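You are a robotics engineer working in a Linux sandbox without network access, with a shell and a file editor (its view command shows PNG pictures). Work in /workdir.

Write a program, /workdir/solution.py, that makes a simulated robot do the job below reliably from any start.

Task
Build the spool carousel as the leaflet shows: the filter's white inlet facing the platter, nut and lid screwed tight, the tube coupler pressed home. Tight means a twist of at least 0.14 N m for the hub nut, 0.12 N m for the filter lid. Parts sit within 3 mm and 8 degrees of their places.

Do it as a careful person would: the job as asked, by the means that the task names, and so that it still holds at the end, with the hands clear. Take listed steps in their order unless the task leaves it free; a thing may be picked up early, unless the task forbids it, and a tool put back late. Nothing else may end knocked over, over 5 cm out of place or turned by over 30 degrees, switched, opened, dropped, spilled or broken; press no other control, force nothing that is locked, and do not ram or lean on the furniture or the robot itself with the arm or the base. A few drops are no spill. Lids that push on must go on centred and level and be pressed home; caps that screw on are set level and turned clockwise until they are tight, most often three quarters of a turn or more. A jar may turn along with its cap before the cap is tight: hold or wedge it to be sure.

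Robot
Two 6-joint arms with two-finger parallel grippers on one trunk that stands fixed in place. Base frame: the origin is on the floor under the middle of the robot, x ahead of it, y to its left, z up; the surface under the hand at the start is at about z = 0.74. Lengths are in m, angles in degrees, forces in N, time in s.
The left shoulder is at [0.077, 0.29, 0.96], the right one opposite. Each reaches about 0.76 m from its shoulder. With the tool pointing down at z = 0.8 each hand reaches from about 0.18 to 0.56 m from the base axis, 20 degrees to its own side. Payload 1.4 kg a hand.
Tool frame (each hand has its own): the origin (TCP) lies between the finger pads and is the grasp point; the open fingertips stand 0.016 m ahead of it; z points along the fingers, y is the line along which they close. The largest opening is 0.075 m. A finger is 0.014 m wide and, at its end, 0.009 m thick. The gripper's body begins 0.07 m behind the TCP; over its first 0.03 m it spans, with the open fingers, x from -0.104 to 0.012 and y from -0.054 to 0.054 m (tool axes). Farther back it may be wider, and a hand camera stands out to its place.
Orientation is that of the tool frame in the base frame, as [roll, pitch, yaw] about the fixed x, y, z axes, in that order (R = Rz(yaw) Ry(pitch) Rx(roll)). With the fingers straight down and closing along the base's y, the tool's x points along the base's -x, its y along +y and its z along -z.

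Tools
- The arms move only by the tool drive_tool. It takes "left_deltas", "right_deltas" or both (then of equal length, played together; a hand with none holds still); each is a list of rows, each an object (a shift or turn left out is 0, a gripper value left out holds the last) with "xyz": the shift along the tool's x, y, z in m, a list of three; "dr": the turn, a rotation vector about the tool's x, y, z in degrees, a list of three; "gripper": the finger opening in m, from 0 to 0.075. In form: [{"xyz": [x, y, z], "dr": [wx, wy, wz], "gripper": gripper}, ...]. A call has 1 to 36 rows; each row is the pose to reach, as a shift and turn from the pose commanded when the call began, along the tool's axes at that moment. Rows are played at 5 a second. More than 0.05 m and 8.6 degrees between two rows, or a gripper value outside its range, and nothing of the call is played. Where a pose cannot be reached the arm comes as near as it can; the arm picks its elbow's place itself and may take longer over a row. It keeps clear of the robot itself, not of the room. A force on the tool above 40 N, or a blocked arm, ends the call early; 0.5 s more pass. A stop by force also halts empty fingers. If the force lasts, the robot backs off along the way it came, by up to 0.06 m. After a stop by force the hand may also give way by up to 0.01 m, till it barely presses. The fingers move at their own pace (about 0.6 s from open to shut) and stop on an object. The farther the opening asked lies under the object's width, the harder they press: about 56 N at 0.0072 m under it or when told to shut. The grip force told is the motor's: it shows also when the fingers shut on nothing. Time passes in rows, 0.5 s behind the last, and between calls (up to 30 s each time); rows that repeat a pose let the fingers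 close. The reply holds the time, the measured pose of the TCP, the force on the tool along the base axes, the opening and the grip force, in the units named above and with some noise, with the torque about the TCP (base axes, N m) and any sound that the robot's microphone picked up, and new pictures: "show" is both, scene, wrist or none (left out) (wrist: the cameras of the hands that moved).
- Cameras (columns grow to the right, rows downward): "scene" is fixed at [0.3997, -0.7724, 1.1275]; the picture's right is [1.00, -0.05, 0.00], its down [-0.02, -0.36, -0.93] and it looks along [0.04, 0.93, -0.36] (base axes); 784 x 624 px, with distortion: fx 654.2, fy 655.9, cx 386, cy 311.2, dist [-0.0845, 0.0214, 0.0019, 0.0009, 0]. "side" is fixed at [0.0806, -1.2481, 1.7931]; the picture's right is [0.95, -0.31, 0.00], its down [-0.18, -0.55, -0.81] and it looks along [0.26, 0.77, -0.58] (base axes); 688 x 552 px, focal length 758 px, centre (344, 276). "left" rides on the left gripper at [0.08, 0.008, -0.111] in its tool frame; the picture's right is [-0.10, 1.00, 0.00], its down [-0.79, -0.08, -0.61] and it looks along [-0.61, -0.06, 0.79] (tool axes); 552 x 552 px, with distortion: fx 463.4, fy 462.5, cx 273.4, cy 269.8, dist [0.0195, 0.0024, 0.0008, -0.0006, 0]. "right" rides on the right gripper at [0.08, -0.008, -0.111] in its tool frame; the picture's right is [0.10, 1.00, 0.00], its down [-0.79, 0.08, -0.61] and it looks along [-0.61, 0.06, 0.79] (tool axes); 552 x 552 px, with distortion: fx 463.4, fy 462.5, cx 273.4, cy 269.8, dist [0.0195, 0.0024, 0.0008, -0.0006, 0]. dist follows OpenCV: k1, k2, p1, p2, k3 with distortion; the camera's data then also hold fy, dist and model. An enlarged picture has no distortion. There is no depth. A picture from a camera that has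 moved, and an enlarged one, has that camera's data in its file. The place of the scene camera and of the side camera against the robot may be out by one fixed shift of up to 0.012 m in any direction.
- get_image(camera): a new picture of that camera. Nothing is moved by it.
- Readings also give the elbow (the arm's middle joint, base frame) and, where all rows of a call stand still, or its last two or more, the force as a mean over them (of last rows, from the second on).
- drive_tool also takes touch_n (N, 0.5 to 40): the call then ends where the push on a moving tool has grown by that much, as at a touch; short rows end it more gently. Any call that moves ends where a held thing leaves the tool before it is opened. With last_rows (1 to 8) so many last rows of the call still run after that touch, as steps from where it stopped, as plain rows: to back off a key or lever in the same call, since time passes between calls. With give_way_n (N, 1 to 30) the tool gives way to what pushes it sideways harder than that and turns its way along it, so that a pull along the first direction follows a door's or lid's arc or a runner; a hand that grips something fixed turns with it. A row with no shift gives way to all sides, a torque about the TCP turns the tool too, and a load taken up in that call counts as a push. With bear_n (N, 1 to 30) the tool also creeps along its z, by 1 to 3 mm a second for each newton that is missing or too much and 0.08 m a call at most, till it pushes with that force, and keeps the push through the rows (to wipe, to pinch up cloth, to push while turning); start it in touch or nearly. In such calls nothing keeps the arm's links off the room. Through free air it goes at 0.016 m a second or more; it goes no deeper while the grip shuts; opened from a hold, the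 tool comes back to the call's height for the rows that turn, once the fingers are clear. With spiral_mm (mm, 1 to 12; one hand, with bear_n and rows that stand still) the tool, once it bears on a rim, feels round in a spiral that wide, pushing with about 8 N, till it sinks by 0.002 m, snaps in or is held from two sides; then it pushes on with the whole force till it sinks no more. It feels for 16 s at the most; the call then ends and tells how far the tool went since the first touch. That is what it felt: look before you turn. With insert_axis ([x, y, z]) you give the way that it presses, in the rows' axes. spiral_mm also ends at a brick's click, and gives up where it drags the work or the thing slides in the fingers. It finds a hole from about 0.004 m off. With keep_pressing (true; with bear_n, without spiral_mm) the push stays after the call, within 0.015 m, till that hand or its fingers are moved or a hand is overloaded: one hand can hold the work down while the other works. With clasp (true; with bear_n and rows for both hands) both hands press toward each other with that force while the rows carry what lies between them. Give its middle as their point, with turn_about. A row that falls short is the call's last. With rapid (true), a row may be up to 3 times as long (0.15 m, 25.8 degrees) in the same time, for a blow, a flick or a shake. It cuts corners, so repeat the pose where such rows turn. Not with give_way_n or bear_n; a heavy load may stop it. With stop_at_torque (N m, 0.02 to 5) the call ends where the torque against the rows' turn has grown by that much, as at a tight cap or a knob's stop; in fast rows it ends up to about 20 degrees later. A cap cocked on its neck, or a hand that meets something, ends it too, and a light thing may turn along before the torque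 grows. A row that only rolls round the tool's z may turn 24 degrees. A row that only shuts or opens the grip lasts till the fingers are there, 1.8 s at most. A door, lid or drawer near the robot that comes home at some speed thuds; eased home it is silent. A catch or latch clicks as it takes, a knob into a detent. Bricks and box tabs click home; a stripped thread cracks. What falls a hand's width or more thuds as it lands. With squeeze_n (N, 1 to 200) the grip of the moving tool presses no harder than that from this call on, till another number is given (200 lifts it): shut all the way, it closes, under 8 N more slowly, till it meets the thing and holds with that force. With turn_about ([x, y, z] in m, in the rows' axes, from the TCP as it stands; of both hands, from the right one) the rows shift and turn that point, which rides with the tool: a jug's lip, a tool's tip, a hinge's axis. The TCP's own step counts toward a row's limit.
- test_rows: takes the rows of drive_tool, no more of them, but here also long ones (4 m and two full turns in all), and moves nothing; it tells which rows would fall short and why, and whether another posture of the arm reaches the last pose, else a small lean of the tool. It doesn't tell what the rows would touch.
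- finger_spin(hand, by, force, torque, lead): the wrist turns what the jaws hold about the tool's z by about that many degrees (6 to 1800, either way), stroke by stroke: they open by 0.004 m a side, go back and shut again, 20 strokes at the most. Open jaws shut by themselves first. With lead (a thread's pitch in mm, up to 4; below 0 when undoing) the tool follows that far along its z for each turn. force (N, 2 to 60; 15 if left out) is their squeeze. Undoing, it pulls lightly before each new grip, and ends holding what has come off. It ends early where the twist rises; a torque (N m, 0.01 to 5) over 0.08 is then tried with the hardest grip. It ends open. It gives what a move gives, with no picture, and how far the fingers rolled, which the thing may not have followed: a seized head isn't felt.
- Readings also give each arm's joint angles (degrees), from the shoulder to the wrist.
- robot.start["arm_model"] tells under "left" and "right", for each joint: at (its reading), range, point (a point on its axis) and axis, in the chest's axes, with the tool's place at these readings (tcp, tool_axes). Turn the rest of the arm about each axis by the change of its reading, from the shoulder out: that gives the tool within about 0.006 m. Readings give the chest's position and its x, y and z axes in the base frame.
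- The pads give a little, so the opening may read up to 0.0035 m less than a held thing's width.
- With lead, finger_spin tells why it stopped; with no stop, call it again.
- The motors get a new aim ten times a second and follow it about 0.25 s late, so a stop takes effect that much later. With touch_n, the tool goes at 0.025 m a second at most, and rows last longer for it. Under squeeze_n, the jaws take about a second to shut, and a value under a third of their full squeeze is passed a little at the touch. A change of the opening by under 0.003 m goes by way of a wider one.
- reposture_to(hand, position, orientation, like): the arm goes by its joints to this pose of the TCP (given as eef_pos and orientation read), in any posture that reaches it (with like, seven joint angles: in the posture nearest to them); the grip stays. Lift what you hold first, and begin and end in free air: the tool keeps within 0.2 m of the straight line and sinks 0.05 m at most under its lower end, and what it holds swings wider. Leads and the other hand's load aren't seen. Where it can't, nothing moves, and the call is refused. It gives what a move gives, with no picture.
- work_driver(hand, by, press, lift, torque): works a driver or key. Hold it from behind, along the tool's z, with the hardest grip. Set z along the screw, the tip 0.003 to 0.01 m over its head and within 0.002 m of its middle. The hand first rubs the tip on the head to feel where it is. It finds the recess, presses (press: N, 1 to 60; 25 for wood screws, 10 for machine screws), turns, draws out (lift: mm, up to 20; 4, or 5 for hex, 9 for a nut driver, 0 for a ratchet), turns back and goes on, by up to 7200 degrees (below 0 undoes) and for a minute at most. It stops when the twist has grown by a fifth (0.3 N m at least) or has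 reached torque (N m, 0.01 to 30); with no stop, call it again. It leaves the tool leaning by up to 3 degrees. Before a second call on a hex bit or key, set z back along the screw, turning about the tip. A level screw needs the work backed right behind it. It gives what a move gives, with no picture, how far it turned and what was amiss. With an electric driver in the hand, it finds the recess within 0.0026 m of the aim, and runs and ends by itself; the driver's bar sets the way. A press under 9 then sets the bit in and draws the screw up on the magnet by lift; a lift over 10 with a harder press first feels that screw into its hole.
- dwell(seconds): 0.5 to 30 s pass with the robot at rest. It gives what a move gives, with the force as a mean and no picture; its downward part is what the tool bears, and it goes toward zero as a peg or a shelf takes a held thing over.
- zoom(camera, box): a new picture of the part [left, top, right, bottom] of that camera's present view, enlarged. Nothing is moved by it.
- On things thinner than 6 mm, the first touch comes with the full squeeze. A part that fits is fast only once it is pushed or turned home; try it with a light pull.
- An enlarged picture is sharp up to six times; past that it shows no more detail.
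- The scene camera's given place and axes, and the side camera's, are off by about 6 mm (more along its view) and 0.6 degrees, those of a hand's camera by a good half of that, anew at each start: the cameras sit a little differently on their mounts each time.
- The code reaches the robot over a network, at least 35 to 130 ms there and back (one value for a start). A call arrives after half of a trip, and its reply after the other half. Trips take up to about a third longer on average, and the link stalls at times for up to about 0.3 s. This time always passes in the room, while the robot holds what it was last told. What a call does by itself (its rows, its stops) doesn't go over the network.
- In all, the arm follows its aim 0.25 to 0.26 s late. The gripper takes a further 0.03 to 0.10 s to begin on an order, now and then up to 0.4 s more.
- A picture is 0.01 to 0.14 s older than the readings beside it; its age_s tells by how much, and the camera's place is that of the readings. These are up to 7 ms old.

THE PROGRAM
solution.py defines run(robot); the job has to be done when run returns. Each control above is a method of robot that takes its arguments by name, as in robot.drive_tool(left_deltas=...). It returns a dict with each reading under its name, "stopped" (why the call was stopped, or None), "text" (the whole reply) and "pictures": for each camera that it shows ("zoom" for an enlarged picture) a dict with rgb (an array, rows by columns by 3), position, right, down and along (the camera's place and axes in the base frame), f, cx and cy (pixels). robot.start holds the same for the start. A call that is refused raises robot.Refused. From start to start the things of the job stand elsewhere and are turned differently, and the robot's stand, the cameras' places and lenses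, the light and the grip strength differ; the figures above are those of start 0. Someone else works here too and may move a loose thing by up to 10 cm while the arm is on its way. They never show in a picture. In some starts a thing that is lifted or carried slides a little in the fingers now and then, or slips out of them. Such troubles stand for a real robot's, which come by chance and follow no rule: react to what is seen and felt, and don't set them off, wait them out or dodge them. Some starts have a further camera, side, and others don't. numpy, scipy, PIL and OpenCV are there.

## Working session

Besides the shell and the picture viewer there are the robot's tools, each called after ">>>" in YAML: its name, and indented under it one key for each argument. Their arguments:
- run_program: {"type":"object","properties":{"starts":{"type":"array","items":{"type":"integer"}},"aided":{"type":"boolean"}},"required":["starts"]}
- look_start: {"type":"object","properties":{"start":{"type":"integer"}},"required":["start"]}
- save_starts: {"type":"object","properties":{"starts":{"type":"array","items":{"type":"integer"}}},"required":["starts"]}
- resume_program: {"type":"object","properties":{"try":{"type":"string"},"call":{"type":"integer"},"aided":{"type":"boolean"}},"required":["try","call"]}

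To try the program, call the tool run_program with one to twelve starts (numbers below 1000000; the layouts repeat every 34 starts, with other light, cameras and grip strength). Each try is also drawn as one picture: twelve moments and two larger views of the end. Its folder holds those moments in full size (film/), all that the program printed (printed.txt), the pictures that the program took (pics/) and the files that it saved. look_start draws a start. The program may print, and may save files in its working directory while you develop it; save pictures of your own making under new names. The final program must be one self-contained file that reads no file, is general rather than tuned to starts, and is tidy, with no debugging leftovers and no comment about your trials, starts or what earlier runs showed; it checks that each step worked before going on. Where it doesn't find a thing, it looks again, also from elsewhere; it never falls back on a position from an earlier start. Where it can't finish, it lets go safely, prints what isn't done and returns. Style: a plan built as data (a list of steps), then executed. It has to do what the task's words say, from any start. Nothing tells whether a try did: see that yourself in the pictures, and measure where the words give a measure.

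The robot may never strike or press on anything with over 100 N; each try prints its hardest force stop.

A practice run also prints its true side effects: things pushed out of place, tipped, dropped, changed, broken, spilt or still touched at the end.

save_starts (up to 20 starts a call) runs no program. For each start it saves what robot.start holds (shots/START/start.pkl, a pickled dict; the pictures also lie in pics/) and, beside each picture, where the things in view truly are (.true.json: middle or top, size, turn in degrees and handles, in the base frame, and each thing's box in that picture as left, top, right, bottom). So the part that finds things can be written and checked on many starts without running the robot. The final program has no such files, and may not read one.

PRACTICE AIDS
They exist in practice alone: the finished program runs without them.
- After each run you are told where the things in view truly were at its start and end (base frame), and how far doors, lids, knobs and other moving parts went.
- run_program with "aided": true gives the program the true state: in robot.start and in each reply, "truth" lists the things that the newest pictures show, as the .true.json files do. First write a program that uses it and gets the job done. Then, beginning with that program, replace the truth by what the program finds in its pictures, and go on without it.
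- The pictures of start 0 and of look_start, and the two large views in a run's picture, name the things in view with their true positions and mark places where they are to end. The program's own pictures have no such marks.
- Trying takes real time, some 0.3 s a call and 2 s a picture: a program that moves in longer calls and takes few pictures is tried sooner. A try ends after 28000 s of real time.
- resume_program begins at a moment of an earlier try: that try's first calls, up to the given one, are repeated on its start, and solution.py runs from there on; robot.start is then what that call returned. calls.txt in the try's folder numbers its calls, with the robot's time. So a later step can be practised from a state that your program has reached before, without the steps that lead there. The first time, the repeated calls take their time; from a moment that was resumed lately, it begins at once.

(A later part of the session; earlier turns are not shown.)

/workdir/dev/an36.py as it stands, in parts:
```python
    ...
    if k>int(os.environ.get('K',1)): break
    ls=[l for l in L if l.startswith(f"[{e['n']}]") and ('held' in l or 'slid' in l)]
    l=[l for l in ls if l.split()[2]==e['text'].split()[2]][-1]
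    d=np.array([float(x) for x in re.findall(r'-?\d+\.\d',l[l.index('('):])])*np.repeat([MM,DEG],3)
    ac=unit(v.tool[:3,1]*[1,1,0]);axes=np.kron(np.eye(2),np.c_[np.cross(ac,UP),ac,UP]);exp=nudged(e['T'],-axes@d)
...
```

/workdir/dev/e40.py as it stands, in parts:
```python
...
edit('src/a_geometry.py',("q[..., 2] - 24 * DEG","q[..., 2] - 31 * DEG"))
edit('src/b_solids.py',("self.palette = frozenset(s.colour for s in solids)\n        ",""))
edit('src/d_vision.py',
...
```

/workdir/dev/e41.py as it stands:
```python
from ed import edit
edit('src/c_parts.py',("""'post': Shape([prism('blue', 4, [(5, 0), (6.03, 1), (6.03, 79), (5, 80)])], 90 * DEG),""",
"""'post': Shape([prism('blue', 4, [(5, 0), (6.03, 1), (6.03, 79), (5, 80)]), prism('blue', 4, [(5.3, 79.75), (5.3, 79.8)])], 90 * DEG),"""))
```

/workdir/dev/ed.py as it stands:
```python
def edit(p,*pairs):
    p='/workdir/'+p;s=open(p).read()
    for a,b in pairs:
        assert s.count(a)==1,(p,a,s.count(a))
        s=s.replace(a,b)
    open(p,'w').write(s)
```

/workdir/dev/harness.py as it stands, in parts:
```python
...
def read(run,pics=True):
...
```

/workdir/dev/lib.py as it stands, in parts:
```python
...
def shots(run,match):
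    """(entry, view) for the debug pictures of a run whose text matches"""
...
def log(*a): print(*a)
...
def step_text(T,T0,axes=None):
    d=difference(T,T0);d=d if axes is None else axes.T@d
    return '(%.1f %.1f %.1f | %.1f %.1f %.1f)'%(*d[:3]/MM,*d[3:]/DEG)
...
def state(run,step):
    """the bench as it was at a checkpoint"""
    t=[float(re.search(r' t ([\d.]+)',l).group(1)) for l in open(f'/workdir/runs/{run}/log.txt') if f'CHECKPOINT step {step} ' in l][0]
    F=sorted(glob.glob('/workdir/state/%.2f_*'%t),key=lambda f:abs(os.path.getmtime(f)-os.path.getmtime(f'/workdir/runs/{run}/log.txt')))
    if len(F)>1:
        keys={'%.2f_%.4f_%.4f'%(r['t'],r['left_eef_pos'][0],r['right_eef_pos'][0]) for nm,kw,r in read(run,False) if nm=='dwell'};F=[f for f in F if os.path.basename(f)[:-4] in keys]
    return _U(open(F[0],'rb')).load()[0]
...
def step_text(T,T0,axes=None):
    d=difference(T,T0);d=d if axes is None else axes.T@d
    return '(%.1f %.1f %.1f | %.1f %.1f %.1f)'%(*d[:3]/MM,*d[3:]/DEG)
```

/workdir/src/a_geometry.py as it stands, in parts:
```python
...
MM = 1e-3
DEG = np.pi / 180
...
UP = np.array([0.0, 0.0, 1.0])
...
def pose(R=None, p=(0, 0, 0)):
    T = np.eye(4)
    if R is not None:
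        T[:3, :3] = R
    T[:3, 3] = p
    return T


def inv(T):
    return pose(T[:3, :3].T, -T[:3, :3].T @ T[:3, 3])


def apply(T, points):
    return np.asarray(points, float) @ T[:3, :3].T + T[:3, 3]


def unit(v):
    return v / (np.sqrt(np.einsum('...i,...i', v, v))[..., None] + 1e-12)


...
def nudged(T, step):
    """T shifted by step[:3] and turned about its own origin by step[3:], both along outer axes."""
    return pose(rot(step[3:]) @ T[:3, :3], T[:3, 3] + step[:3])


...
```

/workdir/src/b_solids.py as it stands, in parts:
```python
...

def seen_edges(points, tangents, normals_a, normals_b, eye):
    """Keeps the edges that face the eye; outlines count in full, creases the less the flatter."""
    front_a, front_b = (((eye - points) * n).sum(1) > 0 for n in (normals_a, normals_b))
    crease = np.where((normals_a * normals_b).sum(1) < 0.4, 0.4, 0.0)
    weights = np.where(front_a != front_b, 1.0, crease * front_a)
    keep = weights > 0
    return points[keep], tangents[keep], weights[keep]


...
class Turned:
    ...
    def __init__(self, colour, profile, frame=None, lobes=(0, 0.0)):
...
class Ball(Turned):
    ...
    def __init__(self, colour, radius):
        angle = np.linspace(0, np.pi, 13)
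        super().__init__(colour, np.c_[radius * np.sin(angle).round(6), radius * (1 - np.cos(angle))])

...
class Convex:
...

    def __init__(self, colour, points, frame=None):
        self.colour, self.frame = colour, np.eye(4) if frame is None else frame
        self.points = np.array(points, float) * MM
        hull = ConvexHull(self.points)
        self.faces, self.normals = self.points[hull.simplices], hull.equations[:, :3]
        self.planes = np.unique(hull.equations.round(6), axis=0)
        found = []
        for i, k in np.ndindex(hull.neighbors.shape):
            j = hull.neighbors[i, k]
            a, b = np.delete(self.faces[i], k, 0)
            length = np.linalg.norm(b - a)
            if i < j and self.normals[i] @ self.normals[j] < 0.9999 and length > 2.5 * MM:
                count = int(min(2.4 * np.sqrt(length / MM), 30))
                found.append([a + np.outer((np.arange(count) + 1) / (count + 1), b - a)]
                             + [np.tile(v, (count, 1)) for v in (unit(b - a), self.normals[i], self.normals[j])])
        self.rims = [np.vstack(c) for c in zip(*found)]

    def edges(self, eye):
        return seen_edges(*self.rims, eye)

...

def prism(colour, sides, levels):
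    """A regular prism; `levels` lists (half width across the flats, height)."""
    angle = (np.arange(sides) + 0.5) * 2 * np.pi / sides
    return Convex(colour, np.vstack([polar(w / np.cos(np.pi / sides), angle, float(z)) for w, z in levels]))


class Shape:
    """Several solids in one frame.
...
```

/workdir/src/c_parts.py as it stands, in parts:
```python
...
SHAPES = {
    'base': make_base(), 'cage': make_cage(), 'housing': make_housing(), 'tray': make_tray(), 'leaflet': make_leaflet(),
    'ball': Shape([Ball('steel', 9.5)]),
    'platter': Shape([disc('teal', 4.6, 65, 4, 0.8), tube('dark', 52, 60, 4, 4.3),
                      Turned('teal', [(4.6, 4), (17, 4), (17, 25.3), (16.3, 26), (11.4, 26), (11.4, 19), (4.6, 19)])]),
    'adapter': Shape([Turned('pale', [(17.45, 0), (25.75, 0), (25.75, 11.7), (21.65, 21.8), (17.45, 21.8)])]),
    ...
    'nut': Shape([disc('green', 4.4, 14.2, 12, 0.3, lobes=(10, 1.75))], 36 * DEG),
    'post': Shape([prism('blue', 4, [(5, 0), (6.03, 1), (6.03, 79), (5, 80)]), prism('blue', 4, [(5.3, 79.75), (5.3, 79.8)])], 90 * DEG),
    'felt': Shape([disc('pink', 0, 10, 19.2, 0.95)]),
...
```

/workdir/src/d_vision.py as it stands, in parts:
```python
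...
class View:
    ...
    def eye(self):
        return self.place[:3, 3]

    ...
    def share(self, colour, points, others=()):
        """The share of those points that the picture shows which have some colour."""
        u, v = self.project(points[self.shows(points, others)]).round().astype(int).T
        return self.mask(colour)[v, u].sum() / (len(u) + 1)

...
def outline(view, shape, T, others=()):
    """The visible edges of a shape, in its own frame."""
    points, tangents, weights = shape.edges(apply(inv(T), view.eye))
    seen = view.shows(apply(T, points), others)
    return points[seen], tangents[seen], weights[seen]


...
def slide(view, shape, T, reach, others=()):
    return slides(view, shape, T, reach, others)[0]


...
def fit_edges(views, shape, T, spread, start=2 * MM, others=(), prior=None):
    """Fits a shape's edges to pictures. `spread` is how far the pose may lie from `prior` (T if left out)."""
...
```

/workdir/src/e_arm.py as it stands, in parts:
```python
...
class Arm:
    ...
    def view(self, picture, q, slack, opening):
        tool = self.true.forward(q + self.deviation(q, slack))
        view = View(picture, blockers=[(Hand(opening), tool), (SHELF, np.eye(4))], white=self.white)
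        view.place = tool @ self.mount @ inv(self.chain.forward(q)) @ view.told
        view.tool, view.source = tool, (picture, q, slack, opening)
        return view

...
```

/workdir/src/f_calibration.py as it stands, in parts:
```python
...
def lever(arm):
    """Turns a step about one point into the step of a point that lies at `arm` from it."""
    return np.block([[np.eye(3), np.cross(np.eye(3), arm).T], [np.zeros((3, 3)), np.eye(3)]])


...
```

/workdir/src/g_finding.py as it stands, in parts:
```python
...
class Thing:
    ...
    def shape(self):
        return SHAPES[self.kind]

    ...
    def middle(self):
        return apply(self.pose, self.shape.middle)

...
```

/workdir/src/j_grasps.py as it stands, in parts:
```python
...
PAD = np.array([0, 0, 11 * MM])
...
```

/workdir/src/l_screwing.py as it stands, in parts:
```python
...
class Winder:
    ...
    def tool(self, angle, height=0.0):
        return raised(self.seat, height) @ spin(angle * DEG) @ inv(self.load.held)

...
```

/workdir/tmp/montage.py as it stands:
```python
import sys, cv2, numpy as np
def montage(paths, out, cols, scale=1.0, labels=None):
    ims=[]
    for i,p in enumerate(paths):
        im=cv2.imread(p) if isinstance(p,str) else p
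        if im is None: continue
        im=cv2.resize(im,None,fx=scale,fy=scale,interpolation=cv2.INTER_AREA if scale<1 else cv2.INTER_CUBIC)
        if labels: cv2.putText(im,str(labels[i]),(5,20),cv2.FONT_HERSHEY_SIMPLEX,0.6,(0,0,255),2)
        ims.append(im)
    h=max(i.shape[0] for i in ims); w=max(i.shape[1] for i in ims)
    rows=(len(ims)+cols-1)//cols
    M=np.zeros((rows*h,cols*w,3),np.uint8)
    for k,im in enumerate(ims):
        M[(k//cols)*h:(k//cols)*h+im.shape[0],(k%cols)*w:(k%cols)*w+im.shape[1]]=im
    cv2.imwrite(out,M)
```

```bash
cd /workdir/dev; export OMP_NUM_THREADS=1; cat > an37.py <<'EOF'
"""held post: ranking with the colour at the ends"""
from lib import *
import lib
kind='post';shape=SHAPES[kind]
def ends_match(view, shape, T, others):
    points, tangents, _ = outline(view, shape, T, others)
    ends = [(points[(abs(tangents[:, 2]) < 0.1) & (side * (points[:, 2] - shape.middle[2]) > 0)], side*UP*1.5*MM) for side in (-1, 1)]
    return np.array([view.share('blue', apply(T, p - out)) - view.share('blue', apply(T, p + out)) if len(p) else 0 for p, out in ends])
for run in sys.argv[1:]:
  L=open(f'/workdir/runs/{run}/log.txt').read().split('\n');k=0;first=None
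  for e,v in shots(run,'^held '+kind):
    k+=1
    if k>int(os.environ.get('K',1)): break
    ls=[l for l in L if l.startswith(f"[{e['n']}]") and ('held' in l or 'slid' in l)]
    l=[l for l in ls if l.split()[2]==e['text'].split()[2]][-1]
    d=np.array([float(x) for x in re.findall(r'-?\d+\.\d',l[l.index('('):])])*np.repeat([MM,DEG],3)
    ac=unit(v.tool[:3,1]*[1,1,0]);axes=np.kron(np.eye(2),np.c_[np.cross(ac,UP),ac,UP]);exp=nudged(e['T'],-axes@d)
    if first is None: first=inv(v.tool)@exp
    exp=v.tool@first
    pad=apply(v.tool,PAD);fr=lever(exp[:3,3]-pad)@axes*np.repeat([MM,DEG],3);loose=fr*np.square([2.5,.4,4,1,6,4])@fr.T
    S=[];t0=time.time()
    for a,s in product((-6,-3,0,3,6),range(-6,13,2)):
        T=slide(v,shape,nudged(exp,axes@[a*MM,0,-s*MM,0,0,0]),.002,e['others'])[0]
        f=fit_edges([v],shape,T,loose,1.*MM,e['others'],exp);f.ends=ends_match(v,shape,f.pose,e['others']);f.merit=f.share+.25*f.ends.sum()
        S.append(f)
    S.sort(key=lambda f:-f.merit);g=next((g for g in S if np.linalg.norm(S[0].pose[:3,3]-g.pose[:3,3])>2*MM),S[0])
    print(run[1:3],run[9:],e['n'],'used',step_text(e['T'],exp,axes)[:15],' '.join('| %.2f %.2f %s %s'%(f.merit,f.share,f.ends,step_text(f.pose,exp,axes)) for f in (S[0],g)),'%.1fs'%(time.time()-t0))
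EOF
K=2 python3 an37.py 028_start15 028_start16 028_start17 028_start18 028_start19 028_start20 028_start21 028_start22 027_start13 027_start7 027_start9 027_start10 027_start11 027_start12; for s in 16 18 19 20 21 22; do echo s$s; grep -A90 "STEP post" ../runs/028_start$s/log.txt | sed '/STEP housing/,$d' | grep "sunk to 0\|eased\|MISS\|before" | cut -c1-60 | head -6; done
```

```text
28 15 349 used (-0.7 0.2 -0.7  | 1.14 0.99 [0.59 0.  ] (-0.4 0.2 -1.2 | 0.0 2.7 -0.0) | 0.96 0.71 [0.59 0.39] (4.5 0.1 -5.5 | -0.1 -4.7 -0.1) 1.1s
28 15 628 used (29.9 0.4 -2.7  | 0.58 0.50 [0.   0.33] (6.7 0.6 -1.0 | 0.1 -4.5 -0.1) | 0.53 0.48 [0.   0.22] (4.8 0.3 3.1 | -0.2 0.2 0.1) 1.1s
28 16 444 used (-0.4 0.2 -0.6  | 0.86 0.80 [0.   0.24] (-0.2 0.2 -2.7 | -0.0 0.4 0.6) | 0.83 0.78 [0.   0.21] (0.3 0.1 -7.5 | 0.4 1.4 0.2) 1.0s
28 16 447 used (-0.4 -0.3 -0.3 | 0.84 0.79 [0.   0.21] (-0.6 -0.2 1.6 | -0.1 0.2 0.4) | 0.83 0.77 [0.   0.25] (-0.2 -0.2 -1.7 | 0.1 0.3 -0.1) 1.0s
28 17 468 used (8.0 0.8 -7.0 | | 0.99 0.77 [0.89 0.  ] (6.1 0.7 -5.4 | 0.4 0.1 1.5) | 0.94 0.71 [0.89 0.  ] (8.9 0.9 -8.8 | 0.7 -4.1 1.5) 1.1s
28 17 475 used (8.3 0.8 -7.2 | | 1.09 0.96 [0.5 0. ] (5.0 0.7 -4.0 | 0.4 2.5 1.1) | 0.82 0.60 [0.88 0.  ] (-0.7 0.0 2.4 | 0.4 2.0 1.1) 1.2s
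28 18 482 used (-0.1 -0.5 -1.4 | 1.14 0.89 [0.62 0.34] (-0.4 -0.5 -1.6 | -0.2 0.3 -0.4) | 1.02 0.71 [0.56 0.66] (-3.2 -0.4 -0.4 | -0.2 3.4 -0.4) 1.0s
28 18 485 used (-1.6 0.2 -1.7  | 1.18 0.96 [0.56 0.29] (-1.5 -0.1 -1.9 | -0.3 1.1 -0.4) | 0.95 0.77 [0.25 0.47] (-0.9 -0.1 1.1 | -0.3 0.6 -0.4) 1.1s
28 19 459 used (2.3 0.4 -8.0 | | 1.24 0.91 [0.89 0.44] (-0.5 0.4 -5.6 | 0.2 3.0 -1.1) | 1.12 0.97 [0.18 0.39] (-3.9 0.6 -4.6 | 0.2 3.9 0.4) 1.1s
28 19 464 used (1.9 0.2 -7.9 | | 1.19 0.87 [0.89 0.39] (-1.9 0.3 -4.6 | 0.0 2.8 -0.4) | 1.02 0.69 [0.89 0.44] (1.1 0.3 -7.8 | 0.0 -2.3 -0.4) 1.1s
28 20 528 used (1.7 0.1 -0.3 | | 1.11 0.96 [0.56 0.  ] (4.4 -0.0 -3.4 | -0.1 2.3 -0.4) | 1.07 0.85 [0.88 0.  ] (1.4 0.1 0.0 | -0.1 3.1 -1.1) 1.0s
28 20 531 used (6.8 -0.3 -4.8  | 1.05 0.88 [0.62 0.07] (4.0 -0.3 -2.2 | -0.1 0.8 -0.6) | 0.94 0.76 [0.44 0.31] (5.6 -0.1 -3.4 | -0.2 -1.3 0.7) 1.1s
28 21 499 used (4.1 1.4 3.7 |  | 1.20 0.95 [0.53 0.5 ] (4.1 1.5 2.8 | 0.2 -0.5 0.2) | 1.00 0.85 [0.47 0.14] (2.6 1.2 4.7 | 0.1 -3.9 0.4) 1.6s
28 21 502 used (4.5 1.3 2.5 |  | 1.13 0.92 [0.44 0.42] (3.7 1.2 2.3 | 0.1 1.7 -0.1) | 1.07 0.95 [0.   0.48] (1.0 1.2 3.4 | 0.7 2.2 0.7) 1.4s
28 22 482 used (2.1 0.4 -4.6 | | 1.16 0.82 [0.89 0.45] (4.1 0.5 -6.5 | 0.2 -4.0 0.4) | 1.08 0.86 [0.88 0.  ] (-1.1 0.3 -1.8 | 0.1 2.8 0.0) 1.0s
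28 22 485 used (1.4 0.3 -4.8 | | 1.14 0.92 [0.88 0.  ] (-1.6 0.3 -1.9 | 0.1 2.9 0.4) | 1.10 0.77 [0.89 0.45] (3.6 0.4 -7.0 | 0.1 -3.6 0.4) 1.1s
27 13 492 used (-0.2 0.3 -0.8  | 1.05 0.82 [0.89 0.03] (6.6 -0.1 -2.4 | -0.2 -0.1 0.2) | 0.92 0.70 [0.89 0.  ] (1.7 0.1 3.3 | -0.3 2.3 -1.1) 1.2s
27 13 495 used (0.4 0.0 -0.9 | | 1.02 0.79 [0.89 0.06] (-0.1 -0.1 4.0 | -0.4 3.3 0.5) | 1.00 0.84 [0.59 0.07] (5.8 -0.4 -2.3 | -0.0 0.6 0.7) 1.3s
27 7 453 used (0.4 -1.2 -0.9  | 1.10 0.94 [0.47 0.16] (1.0 -1.3 -2.0 | -0.3 1.0 -0.2) | 0.96 0.86 [0.12 0.28] (-2.1 -1.3 -2.2 | -0.3 3.8 -0.2) 1.6s
27 7 456 used (0.5 -0.9 -0.5  | 1.10 0.92 [0.53 0.19] (1.1 -1.0 -1.5 | -0.1 1.4 -0.2) | 0.87 0.82 [0.   0.19] (-1.5 -0.7 -0.4 | 0.1 2.3 -0.4) 1.6s
27 9 444 used (1.3 0.0 0.8 |  | 0.99 0.78 [0.44 0.39] (1.3 0.1 1.1 | 0.4 0.1 0.6) | 0.98 0.77 [0.43 0.42] (2.0 -0.1 -3.6 | -0.3 0.8 -0.4) 1.3s
27 9 448 used (1.0 0.1 0.7 |  | 1.04 0.91 [0.  0.5] (-0.3 -0.3 -2.7 | -0.1 2.0 -0.1) | 1.01 0.89 [0.  0.5] (0.2 -0.2 -6.0 | -0.3 2.3 -0.4) 1.2s
27 10 465 used (1.9 0.4 0.3 |  | 1.23 0.97 [0.53 0.48] (2.8 0.1 -1.6 | 0.1 1.2 -2.0) | 0.96 0.82 [0.   0.58] (-0.4 0.5 -0.5 | 0.0 2.7 -0.2) 1.2s
27 10 472 used (1.5 0.5 0.1 |  | 1.17 0.91 [0.59 0.47] (2.2 0.1 -1.3 | 0.0 1.3 -2.4) | 0.86 0.74 [0.   0.46] (-2.0 1.1 0.2 | 0.7 3.2 -0.6) 1.4s
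27 11 485 used (0.5 1.3 0.5 |  | 1.24 0.93 [0.89 0.33] (0.5 1.3 0.6 | 0.1 1.4 0.3) | 1.06 0.74 [0.89 0.39] (3.9 0.9 -2.6 | 0.1 -3.2 -3.5) 1.2s
27 11 488 used (-0.7 1.6 -0.0  | 1.22 0.93 [0.89 0.3 ] (0.1 1.6 0.1 | 0.1 1.4 0.3) | 0.97 0.69 [0.78 0.36] (2.8 1.1 -3.0 | 0.3 -2.6 -4.4) 1.1s
27 12 478 used (-1.3 1.0 -0.1  | 1.11 0.87 [0.53 0.41] (-1.2 1.0 -0.3 | -0.3 0.2 -0.4) | 1.03 0.88 [0.18 0.41] (-3.2 0.9 0.2 | -0.4 1.2 0.5) 2.2s
27 12 481 used (-1.4 0.8 0.2 | | 1.12 0.86 [0.59 0.45] (-1.6 0.8 0.4 | -0.3 0.6 -0.2) | 1.10 0.81 [0.89 0.28] (-2.9 0.8 2.4 | 0.2 -0.6 0.0) 1.9s
s16
[447]   before [ 0.19 -0.12 24.54] q3 106
[449]   sunk to 0: [ 0.11  0.56 -0.52] [ 0.1 -1.1  2.1] 
[453]   eased [-0.37  0.56 -1.73]
s18
[485]   before [ 0.49  1.65 25.09] q3 98
[487]   sunk to 0: [ 0.31 -0.24 -0.05] [ 0.3 -0.5  0.7] 
[491]   eased [ 0.65 -0.23 -0.85]
s19
[464]   before [-0.66  0.33 24.69] q3 116
[466]   sunk to 0: [ 0.91 -0.92 11.75] [-0.9  0.3  8.4] 
[470]   eased [ 1.11 -0.71 12.48]
s20
[531]   before [ 4.24 -0.97 19.69] q3 101
[533]   sunk to 0: [ 3.12 -0.52  4.34] [ 0.  -1.   3.8] 
[537]   eased [ 3.14 -0.33 -2.65]
s21
[502]   before [-1.72 -2.63 23.33] q3 118
[504]   sunk to 0: [-1.12 -0.55 10.65] [-0.5 -1.8  8.8] 
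[508]   eased [-0.8  -0.72 10.1 ]
s22
[485]   before [-2.84 -0.42 27.28] q3 96
[487]   sunk to 0: [ 2.26 -0.14  0.94] [-0.1 -1.   1.1] 
[491]   eased [ 1.49 -0.32 -3.91]
```

```bash
cd /workdir/dev; export OMP_NUM_THREADS=1; python3 an35.py post 028_start16 027_start13 027_start9 >/dev/null
```

```text
(no output)
```

View /workdir/tmp/m.png

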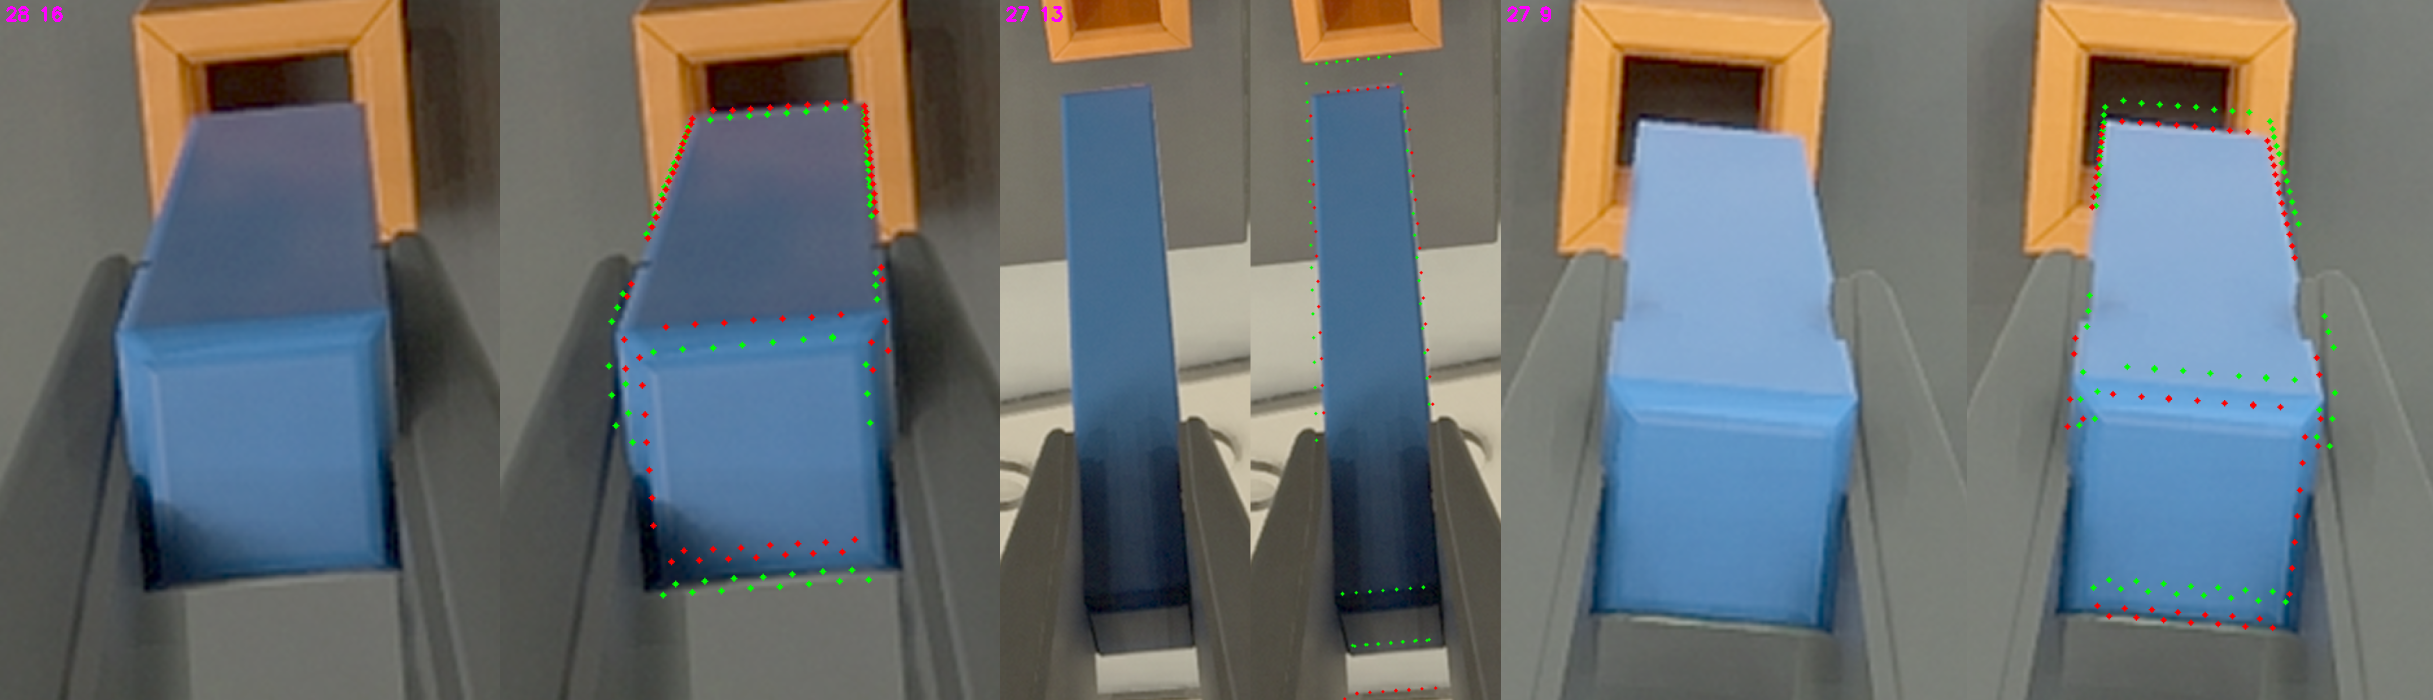

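```bash
cd /workdir; cat > dev/e42.py <<'EOF'
from ed import edit
edit('src/c_parts.py',("""'post': Shape([prism('blue', 4, [(5, 0), (6.03, 1), (6.03, 79), (5, 80)]), prism('blue', 4, [(5.3, 79.75), (5.3, 79.8)])], 90 * DEG),""",
"""'post': Shape([prism('blue', 4, [(5, 0), (6.03, 1), (6.03, 79), (5, 80)], flat=0.8)], 90 * DEG),"""))
edit('src/b_solids.py',
('''def seen_edges(points, tangents, normals_a, normals_b, eye):
    """Keeps the edges that face the eye; outlines count in full, creases the less the flatter."""''',
'''def seen_edges(points, tangents, normals_a, normals_b, eye, flat=0.4):
    """Keeps the edges that face the eye: outlines count in full, and creases less, unless their cosine is over `flat`."""'''),
(".sum(1) < 0.4, 0.4, 0.0)",".sum(1) < flat, 0.4, 0.0)"),
('''    def __init__(self, colour, points, frame=None):
        self.colour, self.frame = colour, np.eye(4) if frame is None else frame
        self.points''','''    def __init__(self, colour, points, frame=None, flat=0.4):
        self.colour, self.frame, self.flat = colour, np.eye(4) if frame is None else frame, flat
        self.points'''),
("return seen_edges(*self.rims, eye)","return seen_edges(*self.rims, eye, self.flat)"),
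("def prism(colour, sides, levels):","def prism(colour, sides, levels, flat=0.4):"),
("angle, float(z)) for w, z in levels]))","angle, float(z)) for w, z in levels]), flat=flat)"))
EOF
PYTHONPATH=dev python3 dev/e42.py; cd dev; export OMP_NUM_THREADS=1; sed -i 's/f.merit=f.share+.25\*f.ends.sum()/f.merit=f.share+.25*f.ends[0]-.008*np.linalg.norm(f.pose[:3,3]-exp[:3,3])\/MM/; s/loose,1.\*MM/loose,1.3*MM/' an37.py; K=2 python3 an37.py 028_start16 028_start17 028_start18 028_start19 028_start20 028_start21 028_start22 027_start13 027_start7 027_start9 027_start10 027_start11 027_start12 | cut -c1-200
```

```text
28 16 444 used (-0.4 0.2 -0.6  | 0.83 0.85 [0.   0.18] (-0.2 0.1 -2.8 | -0.0 0.4 -0.7) | 0.78 0.79 [0.   0.24] (-0.7 0.5 1.4 | 0.0 0.2 -0.6) 1.3s
28 16 447 used (-0.4 -0.3 -0.3 | 0.87 0.88 [0.   0.28] (-0.6 -0.3 1.2 | -0.2 0.2 -0.4) | 0.76 0.79 [0.   0.02] (-1.1 -0.1 -3.4 | -0.1 0.5 0.5) 1.2s
28 17 468 used (8.0 0.8 -7.0 | | 0.92 0.89 [0.47 0.  ] (8.2 0.8 -7.2 | 0.6 -2.6 1.0) | 0.84 0.64 [0.94 0.  ] (-2.1 -0.3 2.6 | 0.1 2.9 1.2) 1.5s
28 17 475 used (8.3 0.8 -7.2 | | 0.83 0.63 [0.94 0.  ] (-1.4 0.0 3.1 | 0.3 3.1 1.3) | 0.81 0.73 [0.47 0.  ] (3.3 0.2 -3.0 | 0.0 1.5 -0.4) 1.6s
28 18 482 used (-0.1 -0.5 -1.4 | 1.05 0.89 [0.75 0.13] (-2.1 -0.5 -1.4 | -0.2 2.7 -0.4) | 1.03 0.91 [0.65 0.04] (1.9 -0.6 -4.5 | -0.3 -2.8 -0.3) 1.9s
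28 18 485 used (-1.6 0.2 -1.7  | 1.08 0.91 [0.75 0.24] (-1.5 -0.1 -2.0 | -0.3 1.3 -0.4) | 0.98 0.87 [ 0.59 -0.21] (1.8 -0.2 -4.6 | -0.4 -3.2 -0.2) 2.0s
28 19 459 used (2.3 0.4 -8.0 | | 1.07 0.88 [0.89 0.37] (-1.0 0.4 -4.8 | 0.2 1.5 -1.2) | 1.04 0.85 [0.94 0.  ] (-5.5 0.5 -0.4 | 0.2 6.2 -0.5) 1.6s
28 19 464 used (1.9 0.2 -7.9 | | 1.00 0.82 [0.89 0.4 ] (-2.4 0.3 -3.8 | -0.0 1.4 -0.9) | 0.87 0.68 [0.94 0.  ] (-5.6 0.4 0.5 | 0.1 5.9 -0.2) 1.7s
28 20 528 used (1.7 0.1 -0.3 | | 1.15 0.96 [0.94 0.14] (4.6 -0.0 -2.6 | -0.2 -0.8 -0.7) | 1.14 0.91 [0.94 0.  ] (0.5 0.2 0.6 | 0.1 4.3 -1.3) 1.7s
28 20 531 used (6.8 -0.3 -4.8  | 1.10 0.90 [0.94 0.27] (4.2 -0.3 -2.2 | -0.1 -0.9 -0.8) | 1.01 0.79 [0.94 0.  ] (2.0 -0.2 -0.5 | -0.1 0.6 -1.3) 1.7s
28 21 499 used (4.1 1.4 3.7 |  | 1.04 0.91 [0.67 0.31] (3.5 1.5 2.6 | 0.4 0.4 -0.7) | 0.90 0.79 [0.59 0.33] (1.3 1.4 5.0 | 0.8 -1.9 0.7) 1.9s
28 21 502 used (4.5 1.3 2.5 |  | 1.00 0.83 [0.89 0.62] (1.0 1.1 6.2 | 0.8 -0.6 0.9) | 1.00 0.92 [0.47 0.33] (3.0 1.2 3.8 | 0.7 -2.5 0.6) 1.8s
28 22 482 used (2.1 0.4 -4.6 | | 1.07 0.86 [0.89 0.2 ] (-1.3 0.3 -1.5 | 0.1 1.8 -0.4) | 1.01 0.83 [0.89 0.13] (2.1 0.4 -4.6 | 0.1 -1.9 0.3) 1.2s
28 22 485 used (1.4 0.3 -4.8 | | 1.04 0.84 [0.89 0.2 ] (-1.8 0.3 -1.6 | 0.1 1.9 0.5) | 0.96 0.78 [0.89 0.1 ] (1.4 0.3 -4.8 | 0.1 -1.9 0.5) 1.2s
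27 13 492 used (-0.2 0.3 -0.8  | 1.03 0.86 [0.89 0.07] (6.2 -0.1 -1.8 | -0.3 -0.7 0.1) | 0.97 0.78 [0.89 0.03] (2.3 0.1 2.5 | -0.1 3.3 -1.3) 1.4s
27 13 495 used (0.4 0.0 -0.9 | | 0.88 0.69 [0.89 0.03] (0.0 -0.1 3.9 | -0.2 3.4 0.6) | 0.87 0.79 [0.47 0.16] (4.8 -0.1 -1.1 | -0.1 -0.6 1.4) 1.3s
27 7 453 used (0.4 -1.2 -0.9  | 1.14 0.93 [0.89 0.14] (0.4 -1.2 -0.9 | -0.3 0.3 -0.4) | 0.84 0.86 [0.18 0.24] (1.7 -1.3 -7.8 | -0.3 -1.4 -0.1) 1.5s
27 7 456 used (0.5 -0.9 -0.5  | 0.97 0.77 [0.89 0.03] (1.7 -1.0 -2.3 | -0.1 -0.7 -0.3) | 0.87 0.75 [0.47 0.14] (0.1 -0.7 0.2 | -0.1 0.3 0.6) 1.2s
27 9 444 used (1.3 0.0 0.8 |  | 1.06 0.93 [0.56 0.38] (1.3 0.0 1.0 | 0.4 0.1 -0.1) | 0.82 0.75 [0.36 0.24] (1.7 -0.1 -1.8 | -0.1 0.2 -0.3) 1.2s
27 9 448 used (1.0 0.1 0.7 |  | 0.90 0.91 [0.   0.35] (0.9 0.0 1.6 | 0.4 0.0 0.0) | 0.89 0.92 [0.   0.21] (-0.1 -0.2 -3.6 | -0.0 1.7 -0.1) 1.1s
27 10 465 used (1.9 0.4 0.3 |  | 1.11 0.90 [0.89 0.45] (2.2 0.1 -0.2 | -0.0 0.4 -2.6) | 0.90 0.91 [0.   0.45] (0.3 0.5 -1.8 | 0.2 2.8 -0.9) 1.1s
27 10 472 used (1.5 0.5 0.1 |  | 1.05 0.94 [0.47 0.28] (1.5 0.5 0.1 | -0.0 0.4 -0.1) | 0.90 0.79 [0.53 0.17] (2.7 0.1 -1.9 | -0.1 -0.8 -2.6) 1.7s
27 11 485 used (0.5 1.3 0.5 |  | 1.03 0.82 [0.89 0.11] (1.2 1.3 -0.1 | 0.1 0.3 -0.2) | 1.01 0.83 [0.89 0.28] (3.9 0.8 -2.7 | 0.1 -3.2 -4.2) 1.4s
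27 11 488 used (-0.7 1.6 -0.0  | 1.05 0.83 [0.94 0.37] (-0.7 1.7 0.0 | 0.3 2.3 0.2) | 0.92 0.76 [0.78 0.3 ] (2.8 1.1 -3.1 | 0.3 -2.7 -4.4) 1.1s
27 12 478 used (-1.3 1.0 -0.1  | 0.92 0.81 [0.53 0.27] (-2.3 1.0 1.3 | -0.1 -0.5 -0.5) | 0.90 0.81 [0.53 0.03] (-4.0 1.0 3.6 | 0.1 1.0 -0.1) 1.8s
27 12 481 used (-1.4 0.8 0.2 | | 1.03 0.91 [0.59 0.31] (-2.4 0.8 1.6 | -0.1 -0.6 -0.3) | 0.82 0.74 [0.53 0.14] (-4.5 0.7 4.2 | -0.0 2.0 0.1) 1.5s
```

```bash
cd /workdir; cat src/a_geometry.py | sed -n 1,110p
```

```text
"""Builds the spool carousel with two soft arms that are guided by their hand cameras.

The arms first calibrate themselves on the carousel's base plate and survey the table. Then the
steps of PLAN are carried out in order: each part is found, picked up, measured in the fingers,
lined up with its place, put there and checked in a fresh picture.

Lengths are in metres and angles in radians unless a name or a docstring says otherwise.
"""
from collections import Counter
from contextlib import suppress
from dataclasses import dataclass, replace
from itertools import combinations, product

import cv2
import numpy as np
from scipy.optimize import least_squares
from scipy.spatial import ConvexHull
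from scipy.spatial.transform import Rotation

MM = 1e-3
DEG = np.pi / 180
TABLE = 0.74
UP = np.array([0.0, 0.0, 1.0])


class Trouble(Exception):
    """Something did not go as it should; the step may be tried again."""


# ---------------------------------------------------------------------------------------------
# Poses
# ---------------------------------------------------------------------------------------------

def rot(vector):
    """Rotation matrix of a rotation vector."""
    return cv2.Rodrigues(np.array(vector, float))[0]


def rotvec(R):
    return Rotation.from_matrix(R[:3, :3]).as_rotvec()


def pose(R=None, p=(0, 0, 0)):
    T = np.eye(4)
    if R is not None:
        T[:3, :3] = R
    T[:3, 3] = p
    return T


def inv(T):
    return pose(T[:3, :3].T, -T[:3, :3].T @ T[:3, 3])


def apply(T, points):
    return np.asarray(points, float) @ T[:3, :3].T + T[:3, 3]


def unit(v):
    return v / (np.sqrt(np.einsum('...i,...i', v, v))[..., None] + 1e-12)


def spin(angle):
    return pose(rot(UP * angle))


def shifted(T, shift):
    return pose(T[:3, :3], T[:3, 3] + shift)


def raised(T, height):
    return shifted(T, UP * height)


def nudged(T, step):
    """T shifted by step[:3] and turned about its own origin by step[3:], both along outer axes."""
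    return pose(rot(step[3:]) @ T[:3, :3], T[:3, 3] + step[:3])


def difference(T, origin):
    """The step that nudges `origin` into T."""
    return np.r_[T[:3, 3] - origin[:3, 3], rotvec(T[:3, :3] @ origin[:3, :3].T)]


def heading(T):
    return np.arctan2(T[1, 0] - T[0, 1], T[0, 0] + T[1, 1])


def on_table(T):
    """A pose laid flat on the table."""
    return pose(p=[*T[:2, 3], TABLE]) @ spin(heading(T))


def bearing(vector):
    return np.arctan2(vector[1], vector[0])


def wrap(angle, period=2 * np.pi):
    return (angle + period / 2) % period - period / 2


def angle_between(a, b):
    return np.arccos(np.clip(unit(a) @ unit(b), -1, 1))


def swing(a, b):
    """The smallest rotation that turns direction a into direction b."""
    return rot(unit(np.cross(a, b)) * angle_between(a, b))
```

```bash
cd /workdir; cat dev/t6.py dev/tail.py; sed -n 1,60p src/g_finding.py
```

```text
SIDE=True
_run=run
def run(robot):
    r=_R[0]=Rec(robot);r.scene=robot.start['pictures']['scene'];t0=time.time()
    try: _run(r)
    except Exception: log('CRASH',traceback.format_exc());print('CRASH',traceback.format_exc()[-300:])
    log('END real %.0f'%(time.time()-t0))
import os,glob,io,traceback
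_LOG=open('log.txt','w');_N=[0];_R=[None]
def log(*a):
    r=_R[0];print(f'[{r.n if r else 0}]',*a,file=_LOG,flush=True)
def step_text(T,T0,axes=None):
    d=difference(T,T0);d=d if axes is None else axes.T@d
    return '(%.1f %.1f %.1f | %.1f %.1f %.1f)'%(*d[:3]/MM,*d[3:]/DEG)
def tool_text(T): return 'at %.0f %.0f %.0f yaw %.0f pitch %.0f'%(*T[:3,3]/MM,bearing(T[:3,1])/DEG-90,-np.arctan2(T[2,0],-T[2,2])/DEG)
def show(view,text,items):
    os.makedirs('dbg',exist_ok=True);im=view.rgb[:,:,::-1].copy()
    for shape,T,others in items:
        P,D,w=outline(view,shape,T,others)
        for p,x in zip(view.project(apply(T,P)) if len(P) else [],w): cv2.circle(im,tuple(int(round(v*8)) for v in p),8,(0,0,255) if x>.9 else (255,128,0),-1,cv2.LINE_AA,3)
    cv2.putText(im,f'{_R[0].n} {text}',(5,22),0,.7,(255,0,255),2);_N[0]+=1
    cv2.imwrite(f'dbg/{_R[0].n:04d}_{_N[0]:03d}_{text.split()[0]}.jpg',im)
    pickle.dump(dict(text=text,n=_R[0].n,place=view.place,tool=view.tool,opening=view.source[3],white=np.median(view.rgb[::9,::9]/(view.balanced[::9,::9]+1e-3),(0,1)),poses=[(next((k for k,s in SHAPES.items() if s is sh),None),T,[(next((k for k,s in SHAPES.items() if s is o),None),To) for o,To in ot]) for sh,T,ot in items]),_FITS);_FITS.flush()
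_FITS=open('fits.pkl','wb')
SIDE=False;RETRY=True
def sound(arm): return ' '.join(f'{k}: {v}' for k,v in arm.reply.items() if not k.startswith(('left','right','chest')) and k not in('t','text','pictures') and v is not None)[:150]
def side_look(arm,point,r=.035):
    if not SIDE: return
    v=View(_R[0].scene);u,w=v.project(point).astype(int).tolist();h=max(int(r/v.pixel_size(point)),40)
    im=arm.robot.zoom(camera='scene',box=[u-h,w-h,u+h,w+h])['pictures']['zoom']['rgb']
    os.makedirs('dbg',exist_ok=True);cv2.imwrite(f'dbg/{_R[0].n:04d}_side.jpg',np.asarray(im)[:,:,::-1])
class _P(pickle.Pickler):
    def persistent_id(s,o):
        if o is _R[0]: return 'robot'
        if isinstance(o,type) and globals().get(o.__name__) is o and o.__module__==__name__: return o.__name__
class _U(pickle.Unpickler):
    def persistent_load(s,k): return _R[0] if k=='robot' else globals()[k]
def _key(r): return '%.2f_%.4f_%.4f'%(r['t'],r['left_eef_pos'][0],r['right_eef_pos'][0])
def checkpoint(bench,i):
    r=_R[0];reply=r.dwell(seconds=.5);os.makedirs('/workdir/state',exist_ok=True)
    for a in bench.arms: a.take(reply)
    _P(open(f'/workdir/state/{_key(reply)}.pkl','wb')).dump((bench,i,r.scene,r.n));log('CHECKPOINT step',i,'t',reply['t'],'real %.0f'%(time.time()-_T0))
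def begin(robot):
    global _T0;_T0=time.time()
    r=_R[0]=Rec(robot);f=f'/workdir/state/{_key(robot.start)}.pkl'
    if robot.start['t']>0:
        bench,i,r.scene,r.n=_U(open(f,'rb')).load();return bench,i
    r.scene=robot.start['pictures']['scene'];bench=Fitter(r,PLAN);bench.prepare();return bench,0


# ---------------------------------------------------------------------------------------------
# Finding things
# ---------------------------------------------------------------------------------------------

BENCH = ((0.15, 0.80), (-0.58, 0.58))
FARTHEST = 0.55
ON_THE_LEVEL = [0.01, 0.01, 1e-6, 1e-5, 1e-5, 20 * DEG]


@dataclass(eq=False)
class Thing:
    """Something on the table; `wound` is how many degrees it has been screwed on, `fast` that it is tight or snapped in."""
    kind: str
    pose: np.ndarray
    wound: float = 0.0
    fast: bool = False

    @property
    def shape(self):
        return SHAPES[self.kind]

    @property
    def middle(self):
        return apply(self.pose, self.shape.middle)

    @property
    def top(self):
        return apply(self.pose, self.shape.corners)[:, 2].max()

    @property
    def upright(self):
        return self.pose[2, 2] > 0.9


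def models(things, without=None):
    return [(t.shape, t.pose) for t in things if t is not without]


def on_bench(point):
    return all(low < value < high for value, (low, high) in zip(point, BENCH))


def level_grid(step, height=TABLE, bounds=BENCH):
    x, y = np.meshgrid(*(np.arange(*b, step) for b in bounds), indexing='ij')
    return np.stack([x, y, np.full_like(x, height)], -1)


def blobs(view, colour, height, areas):
    """Where patches of a colour lie, taken to be at `height`, with an area in the given range."""
    mask = cv2.morphologyEx(view.mask(colour).astype(np.uint8), cv2.MORPH_CLOSE, np.ones((5, 5), np.uint8))
    _, _, stats, centres = cv2.connectedComponentsWithStats(mask)
    found = []
    for area, centre in zip(stats[1:, cv2.CC_STAT_AREA], centres[1:]):
        if area >= 8:
            point = view.on_level(centre, height)
            if areas[0] < area * view.pixel_size(point) ** 2 < areas[1] and on_bench(point):
                found.append(point)
    return found
```

```bash
cd /workdir; for s in 15 16 17 18 20 21 22; do echo s$s; sed -n '/STEP coupler/,$p' runs/028_start$s/log.txt | grep "sunk\|press\|eased\|MISS\|TROUBLE" | cut -c1-110 | head -14; done
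```

```text
s15
[783]   sunk to 0: [2.12 2.71 3.59] [4.3 4.3 4.9] stops so far: 1, the hardest at 40 N
[784]   press 3 [-0.7  -0.16  3.2 ] [-4.8 -3.9  1.5] stops so far: 1, the hardest at 40 N
[785]   press 7 [-1.1  -0.7   1.52] [-3.4 -3.7  6. ] stops so far: 1, the hardest at 40 N
[786]   press 11 [-1.72 -1.29 -1.68] [3.1 3.9 8.9] heard: snap stops so far: 1, the hardest at 40 N
[787]   press 15 [-2.05 -1.75 -4.44] [-0.7  0.2 14.1] stops so far: 1, the hardest at 40 N
[788]   eased [-1.62 -1.34 -1.84]
s16
[624]   sunk to 0: [-0.74  4.16  6.4 ] [0.8 1.8 2.6] 
[625]   press 3 [-0.56 -0.96  6.04] [-0.6 -1.   0.9] 
[626]   press 7 [ 0.47 -1.34  3.64] [-0.3 -1.7  6.3] 
[627]   press 11 [-0.86 -4.43 -0.95] [1.  4.  8.6] heard: snap
[628]   press 15 [-0.1  -3.67 -6.14] [ 0.2  0.3 16.3] 
[629]   eased [-1.87  1.2  -1.36]
s17
[773]   sunk to 0: [ 1.78 -1.29  5.44] [-0.8  1.7  3.6] 
[774]   press 3 [-0.18  0.36  4.23] [-4.3  8.1  2.1] 
[775]   press 7 [-1.96 -0.07  3.12] [ 1.  -2.7  5.6] 
[776]   press 11 [-3.49  2.2  -2.16] [ 2.  -3.5  9.9] heard: snap
[777]   press 15 [-2.67  1.8  -5.45] [ 0.5  0.3 15. ] 
[778]   eased [ 2.96  1.55 -0.43]
s18
[640]   sunk to 0: [0.98 1.5  5.07] [-3.9 -5.1  1.6] 
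[641]   press 3 [0.66 1.   4.74] [-5.6 -3.8  1. ] 
[642]   press 7 [-0.25  0.15  4.28] [1.5 1.6 6.2] 
[643]   press 11 [-0.68 -0.25  2.27] [0.9 0.9 8.5] 
[644]   press 15 [-0.27  0.06 -1.41] [ 1.3  1.1 11.1] heard: snap
[645]   press 19 [ 1.18  1.38 -4.93] [ 4.3  3.3 18.1] 
[646]   eased [ 0.53  0.84 -2.19]
s20
[700]   sunk to 0: [4.63 3.57 6.55] [5.9 4.  2.6] 
[701]   press 3 [2.35 1.51 6.39] [-5.8 -4.7  1.5] 
[702]   press 7 [0.7  0.09 5.85] [3.5 4.2 5.6] 
[703]   press 11 [1.48 0.74 4.66] [-2.7 -2.   9.3] 
[704]   press 15 [0.82 0.12 3.95] [-0.6  0.1 14. ] 
[705]   press 19 [ 0.8  -0.06 -3.95] [ 2.7  2.5 18.9] 
[706]   press 23 [-2.17 -2.15 -6.21] [ 1.3  0.4 21.5] 
[707]   press 27 [ -3.59  -2.66 -11.31] [-1.1 -2.2 26.5] 
[708]   eased [-1.19 -0.22 -2.36]
[711] TROUBLE the coupler stands too high
[725]   press 3 [-1.7  -0.57  4.74] [-5.6  3.8  0.8] 
[726]   press 7 [-1.75  1.82  2.57] [0.4 0.  5.1] 
[727]   press 11 [-1.41  1.75 -1.63] [-7.9  5.1  9.1] heard: snap
[728]   press 15 [-3.13  2.76 -3.23] [ 3.1 -2.4 14.4] 
s21
[691]   sunk to 0: [-0.8  -0.53  4.51] [2.9 0.6 4.4] 
[692]   press 3 [-0.36 -0.42  4.5 ] [-2.3 -2.6  3.3] 
[693]   press 7 [-1.05 -0.99  3.51] [3.1 2.1 6. ] 
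[694]   press 11 [-1.76 -1.82 -0.38] [-2.2 -1.5  9.1] heard: snap
[695]   press 15 [-1.02 -1.21 -1.21] [ 1.9  0.9 12.5] 
[696]   eased [-0.93 -0.98  1.37]
s22
[662]   sunk to 0: [4.14 1.98 5.41] [1.7 3.  4.3] 
[663]   press 3 [0.33 0.3  5.01] [-3.8 -3.2  2.7] 
[664]   press 7 [-2.17 -0.18  2.67] [1.2 1.5 6.4] 
[665]   press 11 [-1.15  1.73 -1.44] [-2.4 -3.5  9.5] heard: snap
[666]   press 15 [-2.32  0.57 -4.44] [-2.2 -3.2 12.5] 
[667]   eased [ 1.01  0.17 -1.43]
```

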